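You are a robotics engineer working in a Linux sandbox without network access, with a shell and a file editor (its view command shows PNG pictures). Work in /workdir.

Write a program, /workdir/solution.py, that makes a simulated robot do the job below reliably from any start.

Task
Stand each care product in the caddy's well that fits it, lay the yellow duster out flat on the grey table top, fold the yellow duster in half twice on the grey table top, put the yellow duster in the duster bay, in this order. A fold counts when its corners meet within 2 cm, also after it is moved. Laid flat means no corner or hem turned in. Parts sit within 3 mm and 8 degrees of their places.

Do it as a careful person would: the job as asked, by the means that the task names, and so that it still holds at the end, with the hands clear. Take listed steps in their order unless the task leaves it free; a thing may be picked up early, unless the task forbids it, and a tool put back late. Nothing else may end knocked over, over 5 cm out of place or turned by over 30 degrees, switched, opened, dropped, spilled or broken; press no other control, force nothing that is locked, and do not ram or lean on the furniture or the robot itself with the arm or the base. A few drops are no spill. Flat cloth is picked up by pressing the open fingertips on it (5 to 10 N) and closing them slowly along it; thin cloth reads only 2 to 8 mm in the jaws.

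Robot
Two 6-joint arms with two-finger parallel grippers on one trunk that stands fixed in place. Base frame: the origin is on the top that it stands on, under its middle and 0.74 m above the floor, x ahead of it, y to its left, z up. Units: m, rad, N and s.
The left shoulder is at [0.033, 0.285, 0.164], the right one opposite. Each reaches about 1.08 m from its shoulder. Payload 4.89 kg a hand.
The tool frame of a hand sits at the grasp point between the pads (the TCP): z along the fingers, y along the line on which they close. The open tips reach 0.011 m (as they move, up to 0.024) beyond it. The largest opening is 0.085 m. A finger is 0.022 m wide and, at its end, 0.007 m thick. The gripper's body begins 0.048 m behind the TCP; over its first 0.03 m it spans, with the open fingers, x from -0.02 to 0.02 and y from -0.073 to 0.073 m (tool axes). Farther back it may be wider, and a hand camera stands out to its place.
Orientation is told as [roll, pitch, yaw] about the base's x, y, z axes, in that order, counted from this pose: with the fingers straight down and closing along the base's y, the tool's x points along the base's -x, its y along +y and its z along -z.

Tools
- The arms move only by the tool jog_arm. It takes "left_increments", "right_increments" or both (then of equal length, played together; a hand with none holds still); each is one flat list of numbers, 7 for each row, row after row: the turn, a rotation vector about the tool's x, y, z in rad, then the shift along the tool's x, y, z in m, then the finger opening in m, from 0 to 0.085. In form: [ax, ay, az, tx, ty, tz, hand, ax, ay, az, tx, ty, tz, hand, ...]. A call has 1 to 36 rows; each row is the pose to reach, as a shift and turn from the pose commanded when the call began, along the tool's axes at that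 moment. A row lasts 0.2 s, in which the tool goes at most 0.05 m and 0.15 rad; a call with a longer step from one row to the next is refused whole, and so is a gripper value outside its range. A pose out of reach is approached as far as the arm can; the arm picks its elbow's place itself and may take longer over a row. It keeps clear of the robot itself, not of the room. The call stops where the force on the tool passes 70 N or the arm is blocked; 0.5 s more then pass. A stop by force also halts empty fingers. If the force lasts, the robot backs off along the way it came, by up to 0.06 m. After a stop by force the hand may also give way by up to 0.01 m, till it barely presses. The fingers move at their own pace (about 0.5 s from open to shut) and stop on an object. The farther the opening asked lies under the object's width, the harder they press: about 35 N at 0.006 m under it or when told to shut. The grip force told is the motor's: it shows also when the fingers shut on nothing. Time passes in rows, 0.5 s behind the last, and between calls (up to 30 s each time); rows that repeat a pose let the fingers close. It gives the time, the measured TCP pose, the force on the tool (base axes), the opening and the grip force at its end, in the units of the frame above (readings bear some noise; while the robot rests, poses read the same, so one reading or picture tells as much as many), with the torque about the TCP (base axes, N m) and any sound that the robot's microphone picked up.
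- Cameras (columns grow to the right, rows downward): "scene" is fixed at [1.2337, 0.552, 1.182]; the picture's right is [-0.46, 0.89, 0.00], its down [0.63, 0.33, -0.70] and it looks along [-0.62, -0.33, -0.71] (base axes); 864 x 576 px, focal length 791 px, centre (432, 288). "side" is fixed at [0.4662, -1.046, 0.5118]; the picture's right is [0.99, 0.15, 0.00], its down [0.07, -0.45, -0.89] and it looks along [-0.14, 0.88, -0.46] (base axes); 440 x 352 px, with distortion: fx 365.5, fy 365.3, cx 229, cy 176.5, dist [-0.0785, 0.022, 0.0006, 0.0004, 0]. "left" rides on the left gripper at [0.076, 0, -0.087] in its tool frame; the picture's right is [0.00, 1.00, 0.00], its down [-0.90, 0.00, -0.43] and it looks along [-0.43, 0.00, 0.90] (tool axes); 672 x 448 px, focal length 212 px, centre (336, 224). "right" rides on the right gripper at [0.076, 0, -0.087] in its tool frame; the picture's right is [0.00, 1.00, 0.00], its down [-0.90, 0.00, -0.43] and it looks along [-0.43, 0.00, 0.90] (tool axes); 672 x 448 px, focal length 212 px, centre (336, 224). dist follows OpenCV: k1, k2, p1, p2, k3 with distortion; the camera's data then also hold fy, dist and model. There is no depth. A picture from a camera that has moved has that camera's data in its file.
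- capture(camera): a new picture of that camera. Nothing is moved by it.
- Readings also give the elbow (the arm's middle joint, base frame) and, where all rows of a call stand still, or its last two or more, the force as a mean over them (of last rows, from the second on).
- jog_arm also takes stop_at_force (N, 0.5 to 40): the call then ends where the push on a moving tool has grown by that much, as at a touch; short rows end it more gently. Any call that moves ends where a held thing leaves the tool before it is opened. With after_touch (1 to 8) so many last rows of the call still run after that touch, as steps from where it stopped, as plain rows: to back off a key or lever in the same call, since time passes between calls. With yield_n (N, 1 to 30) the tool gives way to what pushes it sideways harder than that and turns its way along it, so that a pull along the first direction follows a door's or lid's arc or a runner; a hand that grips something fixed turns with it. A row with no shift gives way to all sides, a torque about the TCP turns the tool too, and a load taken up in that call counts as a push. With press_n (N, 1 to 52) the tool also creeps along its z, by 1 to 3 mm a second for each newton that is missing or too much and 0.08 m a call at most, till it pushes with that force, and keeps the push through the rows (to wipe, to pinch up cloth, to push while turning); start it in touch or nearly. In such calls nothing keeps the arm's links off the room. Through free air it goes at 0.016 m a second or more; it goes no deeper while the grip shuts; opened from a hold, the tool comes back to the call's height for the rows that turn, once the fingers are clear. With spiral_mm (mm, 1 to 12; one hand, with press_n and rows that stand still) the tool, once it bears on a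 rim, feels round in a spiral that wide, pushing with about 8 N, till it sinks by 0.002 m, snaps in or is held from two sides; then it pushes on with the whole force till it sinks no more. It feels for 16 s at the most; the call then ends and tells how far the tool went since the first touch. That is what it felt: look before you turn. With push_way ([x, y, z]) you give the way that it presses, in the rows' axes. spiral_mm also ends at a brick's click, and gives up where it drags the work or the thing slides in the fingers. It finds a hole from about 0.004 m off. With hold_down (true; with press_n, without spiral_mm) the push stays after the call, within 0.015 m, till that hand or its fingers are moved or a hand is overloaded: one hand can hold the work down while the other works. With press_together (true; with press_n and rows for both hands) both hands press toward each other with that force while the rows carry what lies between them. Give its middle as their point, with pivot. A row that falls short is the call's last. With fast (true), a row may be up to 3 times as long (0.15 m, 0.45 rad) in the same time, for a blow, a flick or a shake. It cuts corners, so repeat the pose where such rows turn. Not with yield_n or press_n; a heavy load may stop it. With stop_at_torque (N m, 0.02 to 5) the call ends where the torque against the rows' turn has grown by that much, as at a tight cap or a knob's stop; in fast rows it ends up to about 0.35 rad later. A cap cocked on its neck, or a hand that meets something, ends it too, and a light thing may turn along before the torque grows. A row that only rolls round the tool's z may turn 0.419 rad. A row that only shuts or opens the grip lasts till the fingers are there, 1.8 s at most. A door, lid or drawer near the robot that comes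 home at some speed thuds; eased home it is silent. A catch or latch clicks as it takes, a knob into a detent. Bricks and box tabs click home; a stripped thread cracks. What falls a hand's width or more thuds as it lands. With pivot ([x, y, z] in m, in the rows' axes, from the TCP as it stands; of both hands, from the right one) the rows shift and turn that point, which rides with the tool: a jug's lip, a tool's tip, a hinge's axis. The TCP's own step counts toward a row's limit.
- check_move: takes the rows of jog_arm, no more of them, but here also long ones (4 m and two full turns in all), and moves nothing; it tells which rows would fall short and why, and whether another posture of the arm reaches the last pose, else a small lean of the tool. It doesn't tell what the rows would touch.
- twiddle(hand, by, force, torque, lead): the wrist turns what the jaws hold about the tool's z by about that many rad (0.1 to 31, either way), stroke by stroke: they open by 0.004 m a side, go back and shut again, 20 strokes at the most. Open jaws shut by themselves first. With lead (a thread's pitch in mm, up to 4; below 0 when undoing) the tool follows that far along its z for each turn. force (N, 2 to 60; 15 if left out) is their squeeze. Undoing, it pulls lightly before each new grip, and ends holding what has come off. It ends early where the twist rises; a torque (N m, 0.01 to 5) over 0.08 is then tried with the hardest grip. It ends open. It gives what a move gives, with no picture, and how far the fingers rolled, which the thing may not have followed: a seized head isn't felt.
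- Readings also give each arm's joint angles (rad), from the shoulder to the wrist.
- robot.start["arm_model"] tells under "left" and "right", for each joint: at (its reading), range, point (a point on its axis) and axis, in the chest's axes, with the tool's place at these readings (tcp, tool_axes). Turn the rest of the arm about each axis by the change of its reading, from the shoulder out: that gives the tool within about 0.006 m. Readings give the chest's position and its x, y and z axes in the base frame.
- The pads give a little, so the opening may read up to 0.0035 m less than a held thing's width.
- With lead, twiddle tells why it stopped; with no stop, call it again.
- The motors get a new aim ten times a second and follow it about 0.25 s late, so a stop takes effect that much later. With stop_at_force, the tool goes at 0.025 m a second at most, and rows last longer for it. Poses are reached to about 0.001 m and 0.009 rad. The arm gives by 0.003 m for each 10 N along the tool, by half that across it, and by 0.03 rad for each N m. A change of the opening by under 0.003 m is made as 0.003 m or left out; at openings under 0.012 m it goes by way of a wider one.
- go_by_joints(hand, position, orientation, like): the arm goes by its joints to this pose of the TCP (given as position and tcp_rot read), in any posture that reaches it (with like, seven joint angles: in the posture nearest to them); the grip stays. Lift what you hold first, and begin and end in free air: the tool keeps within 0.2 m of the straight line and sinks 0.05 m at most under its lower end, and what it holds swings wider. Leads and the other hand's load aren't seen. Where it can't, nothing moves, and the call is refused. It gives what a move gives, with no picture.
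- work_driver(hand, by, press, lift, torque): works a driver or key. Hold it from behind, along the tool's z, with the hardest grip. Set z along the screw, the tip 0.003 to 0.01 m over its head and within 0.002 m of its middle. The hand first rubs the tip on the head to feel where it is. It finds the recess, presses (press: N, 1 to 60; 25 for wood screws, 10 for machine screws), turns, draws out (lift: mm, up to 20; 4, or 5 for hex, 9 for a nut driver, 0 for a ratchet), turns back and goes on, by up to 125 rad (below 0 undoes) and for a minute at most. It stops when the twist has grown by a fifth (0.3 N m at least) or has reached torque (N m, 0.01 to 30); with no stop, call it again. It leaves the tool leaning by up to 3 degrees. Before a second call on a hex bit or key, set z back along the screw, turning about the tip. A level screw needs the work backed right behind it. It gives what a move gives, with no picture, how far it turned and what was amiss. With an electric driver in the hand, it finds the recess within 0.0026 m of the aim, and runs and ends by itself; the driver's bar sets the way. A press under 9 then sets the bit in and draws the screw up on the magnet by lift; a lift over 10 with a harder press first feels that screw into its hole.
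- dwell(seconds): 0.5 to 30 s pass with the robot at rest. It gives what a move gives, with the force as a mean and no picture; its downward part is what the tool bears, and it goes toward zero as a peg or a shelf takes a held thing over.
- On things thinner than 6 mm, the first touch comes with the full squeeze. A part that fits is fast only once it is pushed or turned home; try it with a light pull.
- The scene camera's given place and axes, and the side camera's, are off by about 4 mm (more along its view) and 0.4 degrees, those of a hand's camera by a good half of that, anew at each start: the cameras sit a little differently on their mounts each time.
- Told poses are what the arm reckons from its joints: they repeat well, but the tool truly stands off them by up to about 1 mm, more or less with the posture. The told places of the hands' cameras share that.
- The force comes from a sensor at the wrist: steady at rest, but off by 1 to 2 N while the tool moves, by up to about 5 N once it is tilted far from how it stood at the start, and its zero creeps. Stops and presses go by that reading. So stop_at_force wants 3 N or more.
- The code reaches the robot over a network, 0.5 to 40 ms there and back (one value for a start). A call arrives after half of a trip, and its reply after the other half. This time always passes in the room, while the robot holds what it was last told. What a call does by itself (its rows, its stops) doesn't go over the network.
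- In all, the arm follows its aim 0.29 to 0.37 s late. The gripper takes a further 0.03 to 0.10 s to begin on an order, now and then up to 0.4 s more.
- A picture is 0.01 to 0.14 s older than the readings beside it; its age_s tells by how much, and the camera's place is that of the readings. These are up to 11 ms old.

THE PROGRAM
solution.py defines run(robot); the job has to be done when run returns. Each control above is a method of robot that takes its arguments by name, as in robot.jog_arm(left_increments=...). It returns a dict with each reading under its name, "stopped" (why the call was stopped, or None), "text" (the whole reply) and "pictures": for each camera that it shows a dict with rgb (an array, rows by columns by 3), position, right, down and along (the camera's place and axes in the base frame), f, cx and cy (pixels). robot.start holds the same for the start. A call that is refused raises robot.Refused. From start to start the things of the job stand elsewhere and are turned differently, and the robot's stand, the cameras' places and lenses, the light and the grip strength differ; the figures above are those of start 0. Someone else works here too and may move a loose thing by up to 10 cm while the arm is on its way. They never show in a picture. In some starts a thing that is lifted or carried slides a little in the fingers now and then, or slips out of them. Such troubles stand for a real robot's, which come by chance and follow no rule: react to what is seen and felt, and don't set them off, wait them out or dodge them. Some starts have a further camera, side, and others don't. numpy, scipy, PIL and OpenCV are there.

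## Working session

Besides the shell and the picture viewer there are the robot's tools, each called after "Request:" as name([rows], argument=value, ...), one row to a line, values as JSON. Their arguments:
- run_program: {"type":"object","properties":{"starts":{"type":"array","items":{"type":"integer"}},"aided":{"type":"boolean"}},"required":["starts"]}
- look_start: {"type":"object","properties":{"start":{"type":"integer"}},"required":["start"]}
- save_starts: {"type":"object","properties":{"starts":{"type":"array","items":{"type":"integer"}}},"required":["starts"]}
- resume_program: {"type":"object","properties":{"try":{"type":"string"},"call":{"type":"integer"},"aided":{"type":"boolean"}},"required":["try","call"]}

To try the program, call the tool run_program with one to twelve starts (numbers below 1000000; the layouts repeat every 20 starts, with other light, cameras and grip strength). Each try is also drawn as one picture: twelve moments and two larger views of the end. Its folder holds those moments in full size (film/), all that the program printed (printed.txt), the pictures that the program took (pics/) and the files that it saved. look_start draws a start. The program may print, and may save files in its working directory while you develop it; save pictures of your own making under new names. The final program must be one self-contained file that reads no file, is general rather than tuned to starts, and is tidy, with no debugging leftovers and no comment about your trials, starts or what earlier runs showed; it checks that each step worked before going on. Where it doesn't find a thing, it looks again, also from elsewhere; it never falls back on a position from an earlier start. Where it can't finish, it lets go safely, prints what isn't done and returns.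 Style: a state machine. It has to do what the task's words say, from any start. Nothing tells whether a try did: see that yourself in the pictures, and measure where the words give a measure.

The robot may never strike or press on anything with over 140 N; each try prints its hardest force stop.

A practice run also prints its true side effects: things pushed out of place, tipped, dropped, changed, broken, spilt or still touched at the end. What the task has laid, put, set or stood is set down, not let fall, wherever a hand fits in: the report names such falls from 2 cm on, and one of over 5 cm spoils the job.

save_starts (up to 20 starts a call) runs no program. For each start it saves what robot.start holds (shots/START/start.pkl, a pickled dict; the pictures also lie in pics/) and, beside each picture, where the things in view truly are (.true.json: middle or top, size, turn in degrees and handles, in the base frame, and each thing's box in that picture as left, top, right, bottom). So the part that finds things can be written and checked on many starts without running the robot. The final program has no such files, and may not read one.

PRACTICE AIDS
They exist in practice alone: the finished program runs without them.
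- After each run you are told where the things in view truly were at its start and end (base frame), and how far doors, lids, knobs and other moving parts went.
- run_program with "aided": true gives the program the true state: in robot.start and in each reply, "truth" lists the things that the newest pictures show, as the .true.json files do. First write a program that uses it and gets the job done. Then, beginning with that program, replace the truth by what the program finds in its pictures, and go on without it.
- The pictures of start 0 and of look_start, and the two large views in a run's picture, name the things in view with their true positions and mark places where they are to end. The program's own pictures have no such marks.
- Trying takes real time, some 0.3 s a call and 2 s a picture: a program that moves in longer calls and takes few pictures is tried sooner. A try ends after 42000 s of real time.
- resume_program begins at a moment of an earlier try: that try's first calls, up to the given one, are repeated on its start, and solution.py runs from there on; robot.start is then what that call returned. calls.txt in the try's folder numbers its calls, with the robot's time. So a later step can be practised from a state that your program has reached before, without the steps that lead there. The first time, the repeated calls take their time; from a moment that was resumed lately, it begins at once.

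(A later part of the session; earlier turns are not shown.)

```bash
cd /workdir && cut -c1-240 runs/083_start26/log.txt | head -90
```

```text
[0.0 c0] STATE SURVEY
[4.9 c1]   jog 16   l [0.4798, 0.3301, 0.2998, 0.0, 0.148, 0.004] w 0.0852 F [0.2, -0.9, -0.2] r [0.521, -0.2806, 0.2602, -0.005, 0.099, 0.0] w 0.0852 F [-0.2, -0.8, -0.1]
[4.9 c2]   cap 1 left survey
[4.9 c3]   cap 2 right survey
[7.8 c4]   jog 6   l [0.3263, 0.2319, 0.1284, 0.002, 0.002, -0.001] w 0.0852 F [0.5, 0.1, -0.1] r [0.5806, -0.2605, 0.3999, -0.005, 0.0, 0.002] w 0.0852 F [0.2, -0.3, -0.3]
[7.8 c5]   cap 3 left survey
[12.1 c6]   jog 12   l [0.2791, 0.2798, 0.1286, 1.576, 0.0, 0.0] w 0.0852 F [0.2, -0.2, -0.5] r [0.5806, -0.2606, 0.4, -0.005, 0.0, 0.002] w 0.0852 F [0.0, -0.5, -0.4]
[12.1 c7]   cap 4 left survey
[17.9 c8]   jog 24   l [0.2791, 0.1835, 0.128, -1.569, 0.002, -0.004] w 0.0852 F [-0.1, 0.2, -0.7] r [0.5806, -0.2606, 0.4, -0.005, 0.0, 0.002] w 0.0852 F [0.1, -0.3, -0.4]
[17.9 c9]   cap 5 left survey
[17.9 c9]   calibrate 0.3s [0.2789, 0.2301, 0.0] [0.1167, -0.4599, -0.3018, -1.4386, 0.8096, 0.2134] 0.9775
[21.6 c10]   jog 12   l [0.4999, 0.5003, 0.4, -0.003, 0.0, -0.007] w 0.0852 F [0.5, -0.1, -0.5] r [0.3609, -0.2803, 0.2599, -0.002, 0.45, -0.002] w 0.0852 F [0.7, -1.0, 1.0]
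[21.6 c11]   cap 6 right survey
[23.6 c12]   jog 5   l [0.4999, 0.5003, 0.4, -0.003, 0.0, -0.003] w 0.0852 F [0.3, -0.1, -0.5] r [0.4203, -0.0998, 0.2602, 0.293, 0.304, -0.003] w 0.0852 F [0.4, -1.2, 0.4]
[23.6 c13]   cap 7 right survey
[26.4 c14]   jog 9   l [0.4998, 0.5004, 0.3999, -0.003, 0.0, -0.003] w 0.0852 F [0.5, 0.3, -0.4] r [0.3276, 0.23, 0.1284, -0.002, 0.002, 0.0] w 0.0852 F [-0.3, -0.2, 0.2]
[26.4 c15]   cap 8 right survey
[29.9 c16]   jog 12   l [0.4999, 0.5002, 0.4, -0.003, 0.0, -0.005] w 0.0852 F [0.3, 0.1, -0.2] r [0.28, 0.1824, 0.1285, -1.571, 0.003, 0.002] w 0.0852 F [-0.3, 0.6, -0.1]
[29.9 c17]   cap 9 right survey
[37.4 c18]   jog 32   r [0.2664, 0.2383, 0.1384, 2.616, -0.299, 0.003] w 0.0852 F [0.1, -1.0, 0.4]
[37.4 c19]   cap 10 right survey
[37.4 c19]   calibrate 0.3s [0.2802, 0.2287, 0.0] [-0.7175, -0.0825, -2.6681, -0.4354, 0.5987, -1.566] 0.8789
[37.4 c19]   find_table 0.2s [[-0.102, -0.121], [0.598, 1.079]]
[37.4 c19]   find 4.1s [] missing [beeswax tin, paint pot, filler stick, scratch pen, glue bottle, oil bottle, wax brush]
[37.4 c19] STATE SEARCH
[47.0 c20]   jog 20   l [0.5, 0.5002, 0.4, -0.003, 0.0, -0.005] w 0.0852 F [0.4, 0.4, -0.5] r [0.4475, -0.1499, 0.2394, 0.002, -0.003, 0.004] w 0.0852 F [-0.5, -0.1, 0.0]
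[47.0 c21]   cap 11 right search
[47.0 c21]   review 0.0s missing [beeswax tin, paint pot, filler stick, scratch pen, glue bottle, oil bottle, wax brush]
[47.0 c21]   find 1.4s [] missing [beeswax tin, paint pot, filler stick, scratch pen, glue bottle, oil bottle, wax brush]
[47.0 c21]   find 6.4s [1.5708] missing [beeswax tin, paint pot, filler stick, scratch pen, glue bottle, oil bottle, wax brush]
[57.2 c22]   jog 7   l [0.5, 0.5002, 0.4, -0.003, 0.0, -0.005] w 0.0852 F [0.5, 0.5, -0.5] r [0.337, -0.4193, 0.2205, -0.002, 0.295, 0.009] w 0.0852 F [0.0, -0.4, 0.3]
[57.2 c23]   cap 12 right search
[57.2 c23]   review 0.0s missing [beeswax tin, paint pot, filler stick, scratch pen, glue bottle, oil bottle, wax brush]
[57.2 c23]   find 2.3s [] missing [beeswax tin, paint pot, filler stick, scratch pen, glue bottle, oil bottle, wax brush]
[57.2 c23]   find 10.2s [1.5708] missing [beeswax tin, paint pot, filler stick, scratch pen, glue bottle, oil bottle, wax brush]
[72.1 c24]   jog 7   l [0.4999, 0.5003, 0.4, -0.003, 0.0, -0.003] w 0.0852 F [0.1, 0.4, -0.4] r [0.2476, -0.1504, 0.2393, -0.003, -0.002, -0.004] w 0.0852 F [-0.2, -0.4, 0.2]
[72.1 c25]   cap 13 right search
[72.1 c25]   review 0.0s missing [beeswax tin, paint pot, filler stick, scratch pen, glue bottle, oil bottle, wax brush]
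[72.1 c25]   find 2.6s [] missing [beeswax tin, paint pot, filler stick, scratch pen, glue bottle, oil bottle, wax brush]
[72.1 c25]   find 9.8s [1.5708] missing [beeswax tin, paint pot, filler stick, scratch pen, glue bottle, oil bottle, wax brush]
[86.8 c26]   jog 8   l [0.5, 0.5002, 0.4, -0.003, 0.0, -0.005] w 0.0852 F [0.3, 0.2, -0.5] r [0.4479, -0.4205, 0.2395, -0.003, 0.0, 0.003] w 0.0852 F [-0.3, 0.1, -0.1]
[86.8 c27]   cap 14 right search
[86.8 c27]   review 0.0s missing [beeswax tin, paint pot, filler stick, scratch pen, glue bottle, oil bottle, wax brush]
[86.8 c27]   find 1.8s [] missing [beeswax tin, paint pot, filler stick, scratch pen, glue bottle, oil bottle, wax brush]
[86.8 c27]   find 8.2s [1.5708] missing [beeswax tin, paint pot, filler stick, scratch pen, glue bottle, oil bottle, wax brush]
[99.3 c28]   jog 9   l [0.4467, 0.1499, 0.2389, -0.004, 0.0, 0.0] w 0.0852 F [-0.7, -0.2, 0.2] r [0.5809, -0.26, 0.3999, -0.004, 0.0, 0.0] w 0.0852 F [-0.2, 0.0, -0.3]
[99.3 c29]   cap 15 left search
[99.3 c29]   refit_caddy 0.0s True [0.2797, 0.2301, 0.0] -0.0009
[99.3 c29]   review 0.0s missing [beeswax tin, paint pot, filler stick, scratch pen, glue bottle, oil bottle, wax brush]
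[99.3 c29]   find 2.5s [] missing [beeswax tin, paint pot, filler stick, scratch pen, glue bottle, oil bottle, wax brush]
[99.3 c29]   find 14.1s [1.5708] missing [beeswax tin, paint pot, filler stick, scratch pen, glue bottle, oil bottle, wax brush]
[117.7 c30]   jog 5   l [0.2267, 0.1202, 0.2399, -0.003, -0.003, -0.004] w 0.0852 F [0.1, -0.5, -0.3] r [0.5808, -0.2601, 0.4, -0.004, 0.0, 0.002] w 0.0852 F [-0.2, -0.3, -0.4]
[117.7 c31]   cap 16 left search
[117.7 c31]   refit_caddy 0.0s True [0.2793, 0.2299, 0.0] -0.0008
[117.7 c31]   review 0.0s missing [beeswax tin, paint pot, filler stick, scratch pen, glue bottle, oil bottle, wax brush]
[117.7 c31]   find 3.0s [] missing [beeswax tin, paint pot, filler stick, scratch pen, glue bottle, oil bottle, wax brush]
[117.7 c31]   find 19.0s [1.5708] missing [beeswax tin, paint pot, filler stick, scratch pen, glue bottle, oil bottle, wax brush]
[142.2 c32]   jog 9   l [0.4468, 0.4206, 0.239, 0.003, 0.002, -0.003] w 0.0852 F [-0.4, -0.9, -0.3] r [0.5808, -0.2601, 0.4, -0.004, -0.002, 0.002] w 0.0852 F [0.0, 0.3, -0.4]
[142.2 c33]   cap 17 left search
[142.2 c33]   review 0.0s missing [beeswax tin, paint pot, filler stick, scratch pen, glue bottle, oil bottle, wax brush]
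[142.2 c33]   find 3.0s [] missing [beeswax tin, paint pot, filler stick, scratch pen, glue bottle, oil bottle, wax brush]
[142.2 c33]   note 0.0s glue bottle@[0.3894, 0.8125, 0.015] y1.57 t1.57 true [[0.461, -0.42, 0.044], [0.0, 0.088], 0]
[142.2 c33]   find 25.6s [1.5708] missing [beeswax tin, paint pot, filler stick, scratch pen, oil bottle, wax brush]
[172.4 c34]   jog 3   l [0.3358, 0.4496, 0.2204, 0.006, 0.295, 0.002] w 0.0852 F [-0.4, -0.1, -0.4] r [0.5808, -0.2601, 0.4, -0.004, -0.002, 0.002] w 0.0852 F [0.0, 0.2, -0.5]
[172.4 c35]   cap 18 left search
[172.4 c35]   review 0.0s missing [beeswax tin, paint pot, filler stick, scratch pen, oil bottle, wax brush]
[172.4 c35]   find 3.9s [] missing [beeswax tin, paint pot, filler stick, scratch pen, oil bottle, wax brush]
[172.4 c35]   find 28.4s [1.5708] missing [beeswax tin, paint pot, filler stick, scratch pen, oil bottle, wax brush]
[205.8 c36]   jog 12   l [0.4996, 0.5002, 0.4, 0.004, 0.002, -0.003] w 0.0852 F [0.0, -0.6, -0.1] r [0.1077, -0.1403, 0.2392, -0.004, -0.004, 0.0] w 0.0852 F [0.7, 0.2, -0.1]
[205.8 c37]   cap 19 right search
[205.8 c37]   review 0.0s missing [beeswax tin, paint pot, filler stick, scratch pen, oil bottle, wax brush]
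[205.8 c37]   find 4.0s [] missing [beeswax tin, paint pot, filler stick, scratch pen, oil bottle, wax brush]
[205.8 c37]   note 0.0s filler stick@[0.3441, 0.109, 0.0089] y0.01 t1.57 true [[0.262, -0.314, 0.03], [0.0, 0.06], 0]
[205.8 c37]   find 28.0s [1.5708] missing [beeswax tin, paint pot, scratch pen, oil bottle, wax brush]
[239.4 c38]   jog 13   l [0.1062, 0.1605, 0.2398, 0.004, 0.0, 0.0] w 0.0852 F [0.3, -0.6, -0.5] r [0.5811, -0.2603, 0.3999, -0.004, 0.0, 0.002] w 0.0852 F [0.0, 0.5, -0.1]
[239.4 c39]   cap 20 left search
[239.4 c39]   review 0.0s missing [beeswax tin, paint pot, scratch pen, oil bottle, wax brush]
[239.4 c39]   find 1.9s [] missing [beeswax tin, paint pot, scratch pen, oil bottle, wax brush]
[239.4 c39]   find 11.5s [1.5708] missing [beeswax tin, paint pot, scratch pen, oil bottle, wax brush]
[256.1 c40]   jog 13   l [0.5004, 0.4998, 0.3996, 0.003, 0.002, -0.006] w 0.0852 F [0.1, -0.4, -1.0] r [0.1878, -0.5597, 0.2387, -0.003, -0.006, 0.004] w 0.0852 F [0.6, 0.5, -0.2]
[256.1 c41]   cap 21 right search
[256.1 c41]   review 0.0s missing [beeswax tin, paint pot, scratch pen, oil bottle, wax brush]
[256.1 c41]   find 1.7s [] missing [beeswax tin, paint pot, scratch pen, oil bottle, wax brush]
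[256.1 c41]   find 12.6s [1.5708] missing [beeswax tin, paint pot, scratch pen, oil bottle, wax brush]
[274.4 c42]   jog 15   r [0.5044, -0.1013, 0.2205, 0.518, 0.3, -0.002] w 0.0852 F [0.3, -1.2, 0.2]
[274.4 c43]   cap 22 right search
[274.4 c43]   review 0.0s missing [beeswax tin, paint pot, scratch pen, oil bottle, wax brush]
[274.4 c43]   find 1.5s [] missing [beeswax tin, paint pot, scratch pen, oil bottle, wax brush]
[274.4 c43]   find 6.4s [1.5708] missing [beeswax tin, paint pot, scratch pen, oil bottle, wax brush]
[274.4 c43]   find 17.2s [1.5708, 0.012] missing [beeswax tin, paint pot, scratch pen, oil bottle, wax brush]
```

```bash
cd /workdir; wc -l src/*; cat build.sh; cat src/00_head.py src/10_arms.py src/20_things.py
```

```text
    68 src/00_head.py
   154 src/10_arms.py
   238 src/20_things.py
   198 src/30_motion.py
   102 src/40_pictures.py
   128 src/42_fit.py
   120 src/43_products.py
   171 src/44_outline.py
   121 src/50_plan.py
   298 src/55_pinch.py
   158 src/60_scene.py
   310 src/70_stock.py
   384 src/80_duster.py
    78 src/90_job.py
  2528 total
#!/bin/bash
cat src/[0-9]*.py "$@" > solution.py; python3 -m py_compile solution.py
"""Stand seven care products in their wells, then spread, fold and stow a duster.

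The job is a state machine (class Job, at the end). Below it lie a model of the
two arms, a motion layer, and the picture analysis for caddy, products and cloth.

A pose is the array [x, y, z, yaw, pitch, roll] of a hand's grasp point in the
base frame. Its yaw is not wrapped: it stays within half a turn of the arm's
heading, so that a straight line between two poses never winds up the wrist.
"""
import itertools
import math
import time
from collections import Counter, deque
from dataclasses import dataclass, replace
from enum import Enum, auto
from functools import cached_property

import cv2
import numpy as np
from scipy import ndimage
from scipy.spatial.transform import Rotation

HANDS = ("left", "right")
OTHER = {"left": "right", "right": "left"}
UP, AHEAD = np.array([0.0, 0.0, 1.0]), np.array([1.0, 0.0])
OPEN = 0.085


class Trouble(Exception):
    """A step has not worked; the state machine decides how to go on."""


def norm(v):
    return np.linalg.norm(v, axis=-1)


def unit(v):
    v = np.asarray(v, float)
    return v / np.maximum(norm(v), 1e-9)[..., None]


def dot(a, b):
    return (a * b).sum(-1)


def wrap(angle, period=2 * math.pi):
    return (angle + period / 2) % period - period / 2


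def bearing(v):
    v = np.asarray(v)
    return np.arctan2(v[..., 1], v[..., 0])


def direction(angle):
    return np.stack([np.cos(angle), np.sin(angle)], -1)


def across(v):
    """The plane vector v turned left by a right angle."""
    return np.stack([-v[..., 1], v[..., 0]], -1)


def at_height(xy, z):
    xy = np.asarray(xy, float)[..., :2]
    return np.concatenate([xy, np.broadcast_to(z, xy.shape[:-1])[..., None]], -1)


# ---------------------------------------------------------------- the arms

UPPER_ARM, FOREARM, WRIST_LINK, TOOL_LENGTH = 0.425, 0.392, 0.1, 0.242
SHOULDER_SIDE, FOREARM_SIDE, WRIST_SIDE = 0.138, 0.007, 0.134
WRIST_TURN = 2.95
FINGERS_DOWN = np.diag([-1.0, 1.0, -1.0])
MAST = [((0.0, 0.0, 0.03), (-0.02, 0.0, 0.09), 3, 0.048),
        ((-0.02, 0.0, 0.10), (-0.24, 0.0, 1.0), 24, 0.030)]


def make_pose(place, yaw=0.0, pitch=0.0, roll=0.0):
    place = np.asarray(place, float)
    parts = np.broadcast_arrays(place[..., 0], place[..., 1], place[..., 2], yaw, pitch, roll)
    return np.stack(parts, -1)


def moved(pose, shift=(0.0, 0.0, 0.0), z=None):
    pose = np.array(pose, float)
    pose[..., :len(shift)] += shift
    if z is not None:
        pose[..., 2] = z
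    return pose


def tool_axes(pose):
    pose = np.asarray(pose, float)
    turn = Rotation.from_euler("ZYX", pose.reshape(-1, 6)[:, 3:]).as_matrix()
    return (turn @ FINGERS_DOWN).reshape(pose.shape[:-1] + (3, 3))


def backed(pose, distance):
    """A pose drawn back along its fingers."""
    return moved(pose, -distance * tool_axes(pose)[:, 2])


def tip_length(opening):
    """How far the fingertips reach beyond the grasp point."""
    return math.sqrt(0.0571 ** 2 - (opening / 2 - 0.0049) ** 2) - 0.0325


def strung(links):
    """Balls (centres, radii) along links given as (start, end, count, radius)."""
    centres = [np.linspace(a, b, n, axis=-2) for a, b, n, _ in links]
    radii = [np.full(n, r) for _, _, n, r in links]
    return np.concatenate(centres, -2), np.concatenate(radii)


def joined(*balls):
    return np.concatenate([c for c, _ in balls], -2), np.concatenate([r for _, r in balls])


def ball_gap(a, b):
    """The least distance between two sets of balls."""
    (p, r), (q, s) = a, b
    square = dot(p, p)[..., None] + dot(q, q)[..., None, :] - 2 * p @ np.swapaxes(q, -1, -2)
    return (np.sqrt(np.maximum(square, 0)) - r[:, None] - s).min((-1, -2))


def carried(balls, pose):
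    """Balls given in the tool frame, with the tool at this pose."""
    return pose[..., None, :3] + balls[0] @ np.swapaxes(tool_axes(pose), -1, -2), balls[1]


def bottom(balls):
    return (balls[0][..., 2] - balls[1]).min(-1)


def finger_balls(opening):
    """Both fingers with their links, in the tool frame."""
    half, tip = opening / 2, tip_length(opening)
    knuckle = (0.055 + 0.008 * opening / OPEN, -0.063 - 0.024 * opening / OPEN)
    links = []
    for x, y in itertools.product((-1, 1), repeat=2):
        pad, joint = y * (half + 0.0035), (0.007 * x, y * (half + 0.024), tip - 0.051)
        links += [((0.007 * x, pad, tip - 0.004), (0.007 * x, pad, tip - 0.034), 4, 0.005),
                  ((0.007 * x, y * (half + 0.010), tip - 0.040), joint, 2, 0.009),
                  (joint, (0.007 * x, y * knuckle[0], knuckle[1]), 3, 0.011),
                  ((0.013 * x, y * (half + 0.008), tip - 0.046), (0.013 * x, y * 0.014, -0.075), 3, 0.008)]
    return strung(links)


PALM = strung([((0, -0.028, -0.068), (0, 0.028, -0.068), 3, 0.021),
               ((0, 0, -0.105), (0, 0, -0.20), 4, 0.042),
               ((-0.046, -0.01, -0.092), (-0.046, 0.01, -0.092), 2, 0.022),
               ((0.055, 0, -0.108), (0.080, 0, -0.094), 2, 0.020)])


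class Arm:
    """Closed-form kinematics of one arm, elbow up, for one pose or many."""

    def __init__(self, start, hand):
        self.foot = np.add(start["chest position"], start["arm_model"][hand]["point"][0])
        self.inward = -1.0 if hand == "left" else 1.0

    def heading(self, pose):
        wrist = pose[..., :3] - TOOL_LENGTH * tool_axes(pose)[..., 2] - self.foot
        side = np.arcsin(WRIST_SIDE / np.maximum(norm(wrist[..., :2]), WRIST_SIDE))
        return bearing(wrist) - self.inward * side

    def unwound(self, pose):
        pose = np.array(pose, float)
        heading = self.heading(pose)
        pose[..., 3] = heading + wrap(pose[..., 3] - heading)
        return pose

    def body(self, pose, opening):
        """The arm's parts as balls, and the slack (m) left to its reach and joints."""
        pose = np.asarray(pose, float)
        axes, heading = tool_axes(pose), self.heading(pose)
        fingers = axes[..., 2]
        ahead = at_height(direction(heading), 0.0)
        side = self.inward * np.cross(UP, ahead)
        link = unit(np.cross(fingers, self.inward * side))
        wrist = pose[..., :3] - TOOL_LENGTH * fingers
        bend = wrist - WRIST_LINK * link
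        out, high = dot(bend - self.foot, ahead), bend[..., 2] - self.foot[2]
        span = np.hypot(out, high)
        cosine = (UPPER_ARM ** 2 + span ** 2 - FOREARM ** 2) / (2 * UPPER_ARM * np.maximum(span, 1e-3))
        lean = np.arctan2(out, high) - np.arccos(np.clip(cosine, -1, 1))
        foot = np.broadcast_to(self.foot, ahead.shape)
        elbow = foot + UPPER_ARM * (np.sin(lean)[..., None] * ahead + np.cos(lean)[..., None] * UP)
        end = bend - (WRIST_SIDE - FOREARM_SIDE) * side
        slack = np.minimum.reduce([
            UPPER_ARM + FOREARM - 0.006 - span, span - 0.14, 0.2 * (lean + 1.55),
            norm((wrist - self.foot)[..., :2]) - WRIST_SIDE - 0.015,
            0.2 * (WRIST_TURN - np.abs(pose[..., 3] - heading))])
        return {
            "slack": slack,
            "fingers": carried(finger_balls(opening), pose),
            "palm": carried(PALM, pose),
            "wrist": strung([(wrist, wrist - 0.02 * fingers, 2, 0.046),
                             (wrist, bend - 0.02 * link, 4, 0.044),
                             (bend, end - 0.02 * side, 4, 0.044)]),
            "forearm": strung([(end, elbow + FOREARM_SIDE * side, 10, 0.047)]),
            "trunk": strung([(foot - 0.15 * UP, foot - 0.11 * UP, 2, 0.076),
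                             (foot - 0.06 * UP, foot + 0.02 * UP, 3, 0.064),
                             (foot, foot + 0.165 * side, 5, 0.064),
                             (foot + SHOULDER_SIDE * side, elbow + SHOULDER_SIDE * side, 11, 0.056),
                             (elbow, elbow + 0.165 * side, 4, 0.064)]),
        }


def whole(body):
    return joined(*(body[part] for part in ("fingers", "palm", "wrist", "forearm", "trunk")))


def own_gap(body):
    """The room that an arm keeps from its limits, from itself, from the mast and from the table."""
    hand = joined(body["fingers"], body["palm"])
    return np.minimum.reduce([body["slack"] + 0.02, ball_gap(joined(hand, body["wrist"]), body["trunk"]),
                              ball_gap(hand, body["forearm"]), ball_gap(whole(body), strung(MAST)),
                              bottom(body["fingers"]) + 0.04, bottom(joined(body["palm"], body["wrist"])) + 0.005])


# ---------------------------------------------------------------- the things


@dataclass
class Wire:
    """Points on a solid's edges, each with its tangent and the normals of the two faces there.

    An edge that is not sharp shows only where it is part of the silhouette.
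    """
    points: np.ndarray
    tangents: np.ndarray
    faces: np.ndarray
    sharp: np.ndarray

    @classmethod
    def of(cls, pieces):
        pieces = [np.broadcast_arrays(*(np.asarray(part, float) for part in piece)) for piece in pieces]
        points, tangents, first, second, sharp = map(np.concatenate, zip(*pieces))
        return cls(points, tangents, np.array([first, second]), sharp[:, 0] > 0)

    def shown(self, eyes):
        first, second = (eyes @ faces.T > dot(faces, self.points) for faces in self.faces)
        return (first != second) | (first & self.sharp)


def line(a, b, first, second, sharp=True, step=0.004):
    """A straight piece of a wire."""
    a, b = np.asarray(a, float), np.asarray(b, float)
    count = max(1, round(norm(b - a) / step))
    return a + (np.arange(count)[:, None] + 0.5) / count * (b - a), (b - a) / count, first, second, sharp


def ring(middle, radius, square, first, second, sharp=True, step=0.004):
    """A round or square piece of a wire; its two faces are given as (outward, upward)."""
    count = 4 * max(3, round(radius * math.pi / 2 / step))
    share = (np.arange(count) + 0.5) / count
    out = at_height(direction((np.floor(4 * share) / 4 if square else share) * 2 * math.pi), 0.0)
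    along = np.cross(UP, out)
    points = middle + radius * (out + square * along * (8 * share[:, None] % 2 - 1))
    tangents = along * radius * (8 if square else 2 * math.pi) / count
    return points, tangents, first[0] * out + first[1] * UP, second[0] * out + second[1] * UP, sharp


@dataclass(frozen=True)
class Kind:
    """A product. Its profile lists (height, radius, colour from there on) in mm from the foot up."""
    name: str
    grip_height: float
    well: tuple
    well_radius: float
    profile: tuple
    square: bool = False

    @cached_property
    def outline(self):
        return np.array([row[:2] for row in self.profile]) / 1000

    @property
    def height(self):
        return self.outline[-1, 0]

    @property
    def radius(self):
        return self.outline[:, 1].max()

    @property
    def width(self):
        return 2 * float(np.interp(self.grip_height, *self.outline.T))

    @cached_property
    def faces(self):
        """The normals (outward, upward) of the bottom, of each band and of the top."""
        rise, widening = unit(np.diff(self.outline, axis=0)).T
        return np.vstack([(0, -1), np.column_stack([rise, -widening]), (0, 1)])

    @cached_property
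    def wire(self):
        colours = [row[2] for row in self.profile]
        pieces = []
        for i, (height, radius) in enumerate(self.outline):
            sharp = i + 1 == len(colours) or (i > 0 and colours[i] != colours[i - 1])
            pieces.append(ring(height * UP, radius, self.square, *self.faces[i:i + 2], sharp))
        half = math.pi / (4 if self.square else 20)
        for (low, r0), (top, r1), (out, up) in zip(self.outline, self.outline[1:], self.faces[1:]):
            for angle in np.arange(half, 2 * math.pi, 2 * half) if top - low > 0.004 else ():
                spoke = direction(angle) * (math.sqrt(2) if self.square else 1.0)
                sides = [at_height(out * direction(angle + turn), up) for turn in (-half, half)]
                pieces.append(line(at_height(r0 * spoke, low), at_height(r1 * spoke, top), *sides, False, 0.007))
        return Wire.of(pieces)

    @cached_property
    def skin(self):
        """Patches of the surface: places, normals scaled by their share of their colour, colour numbers."""
        rows = []
        edges = np.vstack([self.outline, (self.height, 0.0)])
        for a, b, face, (_, _, colour) in zip(edges, edges[1:], self.faces[1:], self.profile):
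            count = round(norm(b - a) / 0.012 + 0.2)
            for share, angle in itertools.product((np.arange(count) + 0.5) / max(count, 1), range(8)):
                height, radius = a + share * (b - a)
                out = direction(math.pi / 2 * (angle // 2) if self.square else math.pi / 4 * angle)
                area = norm(b - a) / count * radius
                rows.append([*radius * out, height, *area * face[0] * out, area * face[1], list(COLOURS).index(colour)])
        points, normals, colours = np.split(np.array(rows), [3, 6], 1)
        colours = colours[:, 0].astype(int)
        return points, normals / np.bincount(colours, norm(normals))[colours, None], colours


# Middle and spread of log(red / green), log(blue / green) and log(green), with the table's grey as white.
COLOURS = {
    "gold": ((0.2, -0.6, 0.0), (0.13, 0.25, 0.7)),
    "sage": ((-0.11, -0.03, -0.45), (0.06, 0.09, 0.5)),
    "steel": ((0.0, 0.02, 0.0), (0.08, 0.08, 0.8)),
    "amber": ((0.33, -0.52, -0.4), (0.1, 0.16, 0.65)),
    "blue": ((-0.22, 0.44, -0.7), (0.2, 0.2, 0.8)),
    "white": ((0.0, 0.0, 0.1), (0.07, 0.07, 0.55)),
    "red": ((0.95, -0.05, -1.05), (0.33, 0.16, 0.6)),
    "brown": ((0.45, -0.5, -0.95), (0.17, 0.33, 0.5)),
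    "black": ((0.04, 0.0, -1.1), (0.1, 0.1, 0.6)),
    "beech": ((0.19, -0.3, -0.4), (0.08, 0.11, 0.5)),
    "bristle": ((0.07, -0.19, 0.0), (0.08, 0.09, 0.7)),
}
KINDS = (
    Kind("beeswax tin", 0.038, (0.023, 0.0), 0.0285,
         ((0, 26.5, "gold"), (1, 27.7, "gold"), (40.5, 28.1, "gold"), (43, 26.3, "gold"))),
    Kind("paint pot", 0.047, (-0.026, 0.077), 0.024,
         ((0, 21.2, "sage"), (2.5, 23, "sage"), (51, 23.2, "steel"), (59, 23.3, "steel"))),
    Kind("filler stick", 0.047, (0.033, 0.074), 0.0096,
         ((0, 7.9, "amber"), (1, 8.9, "amber"), (59, 8.9, "amber"), (60, 7.9, "amber")), square=True),
    Kind("scratch pen", 0.060, (-0.038, 0.020), 0.009,
         ((0, 7, "blue"), (1.5, 8.2, "blue"), (73, 8.3, "blue"), (75, 7, "blue"))),
    Kind("glue bottle", 0.046, (0.031, -0.0738), 0.0155,
         ((0, 13.8, "white"), (1.8, 15.1, "white"), (54.5, 15.1, "white"), (63, 7.8, "red"),
          (72, 7.7, "red"), (88, 2.8, "red"))),
    Kind("oil bottle", 0.064, (-0.029, -0.0798), 0.0195,
         ((0, 17.3, "brown"), (1.5, 18.7, "brown"), (74.5, 18.8, "brown"), (88.4, 12, "black"),
          (102, 12.2, "black"), (105, 11.5, "black"))),
    Kind("wax brush", 0.068, (-0.037, -0.025), 0.0115,
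         ((0, 9.6, "beech"), (1, 10.9, "beech"), (59, 11.2, "steel"), (77.5, 11.5, "bristle"),
          (98, 12.3, "bristle"), (106, 9, "bristle"))),
)
BLOCK_HALF, BLOCK_TOP, WELL_FLOOR = (0.06, 0.11), 0.0275, 0.006
BAY_MIDDLE, BAY_HALF, BAY_FLOOR = (0.162, 0.0), (0.102, 0.104), 0.006
WALL, WALL_TOP = 0.006, 0.0345


def turned_axes(yaw, tilt=0.0):
    return tool_axes(make_pose((0, 0, 0), yaw, tilt)) @ FINGERS_DOWN


def box_distance(*beyond):
    beyond = np.stack(beyond, -1)
    return norm(np.maximum(beyond, 0)) + np.minimum(beyond.max(-1), 0)


@dataclass
class Product:
    """Where a product is: the middle of its foot, and the yaw and tilt of its axis."""
    kind: Kind
    origin: np.ndarray
    yaw: float = 0.0
    tilt: float = 0.0

    @cached_property
    def axes(self):
        return turned_axes(self.yaw, self.tilt)

    @property
    def wire(self):
        return self.kind.wire

    @property
    def upright(self):
        return abs(self.tilt) < 0.3

    @property
    def middle(self):
        return self.point(self.kind.height / 2)

    def point(self, height):
        return self.origin + height * self.axes[..., 2]

    def distance(self, points):
        local = (points - self.origin) @ self.axes
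        out = np.abs(local[..., :2]).max(-1) if self.kind.square else norm(local[..., :2])
        high = local[..., 2]
        return box_distance(out - np.interp(high, *self.kind.outline.T), np.maximum(high - self.kind.height, -high))


def caddy_wire():
    (back, side), front = BLOCK_HALF, BAY_MIDDLE[0] + BAY_HALF[0]
    x, y = np.eye(3)[:2]
    pieces = [ring((*kind.well, BLOCK_TOP), kind.well_radius, kind.square, (0, 1), (-1, 0)) for kind in KINDS]
    for z, flat in ((BLOCK_TOP, UP), (0.0, -UP)):
        pieces.append(line((-back, -side, z), (-back, side, z), flat, -x))
        pieces += [line((-back, s * side, z), (back, s * side, z), flat, s * y) for s in (-1, 1)]
    for z, flat, inset in ((WALL_TOP, UP, 0.0), (0.0, -UP, 0.0), (WALL_TOP, UP, WALL)):
        out, end, half = (-1 if inset else 1), front + WALL - inset, side - inset
        pieces.append(line((end, -half, z), (end, half, z), flat, out * x, step=0.008))
        pieces += [line((back, s * half, z), (end, s * half, z), flat, out * s * y, step=0.008) for s in (-1, 1)]
    return Wire.of(pieces)


@dataclass
class Caddy:
    """The caddy's frame: on the table under the middle of its block of wells, x towards the bay."""
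    origin: np.ndarray
    yaw: float
    wire = caddy_wire()

    @cached_property
    def axes(self):
        return turned_axes(self.yaw)

    def to_base(self, points):
        return self.origin + np.asarray(points) @ self.axes.T

    def seat(self, kind):
        return Product(kind, self.to_base([*kind.well, WELL_FLOOR]), self.yaw)

    def distance(self, points):
        x, y, z = np.moveaxis((points - self.origin) @ self.axes, -1, 0)
        block = box_distance(np.abs(x) - BLOCK_HALF[0], np.abs(y) - BLOCK_HALF[1], z - BLOCK_TOP)
        bay = box_distance(np.abs(x - BAY_MIDDLE[0]) - BAY_HALF[0], np.abs(y) - BAY_HALF[1])
        return np.minimum(block, box_distance(np.abs(bay - WALL / 2) - WALL / 2, z - WALL_TOP))

    def footprint(self, points):
        """How far points lie outside the caddy, seen from above."""
        x, y, _ = np.moveaxis((at_height(points, 0.0) - self.origin) @ self.axes, -1, 0)
        front = BAY_MIDDLE[0] + BAY_HALF[0] + WALL
        return box_distance(np.maximum(x - front, -BLOCK_HALF[0] - x), np.abs(y) - BLOCK_HALF[1])


def room_gap(balls, things):
    centres, radii = balls
    gaps = [(thing.distance(centres) - radii).min(-1) for thing in things]
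    return np.minimum.reduce(gaps + [np.full(centres.shape[:-2], 1.0)])
```

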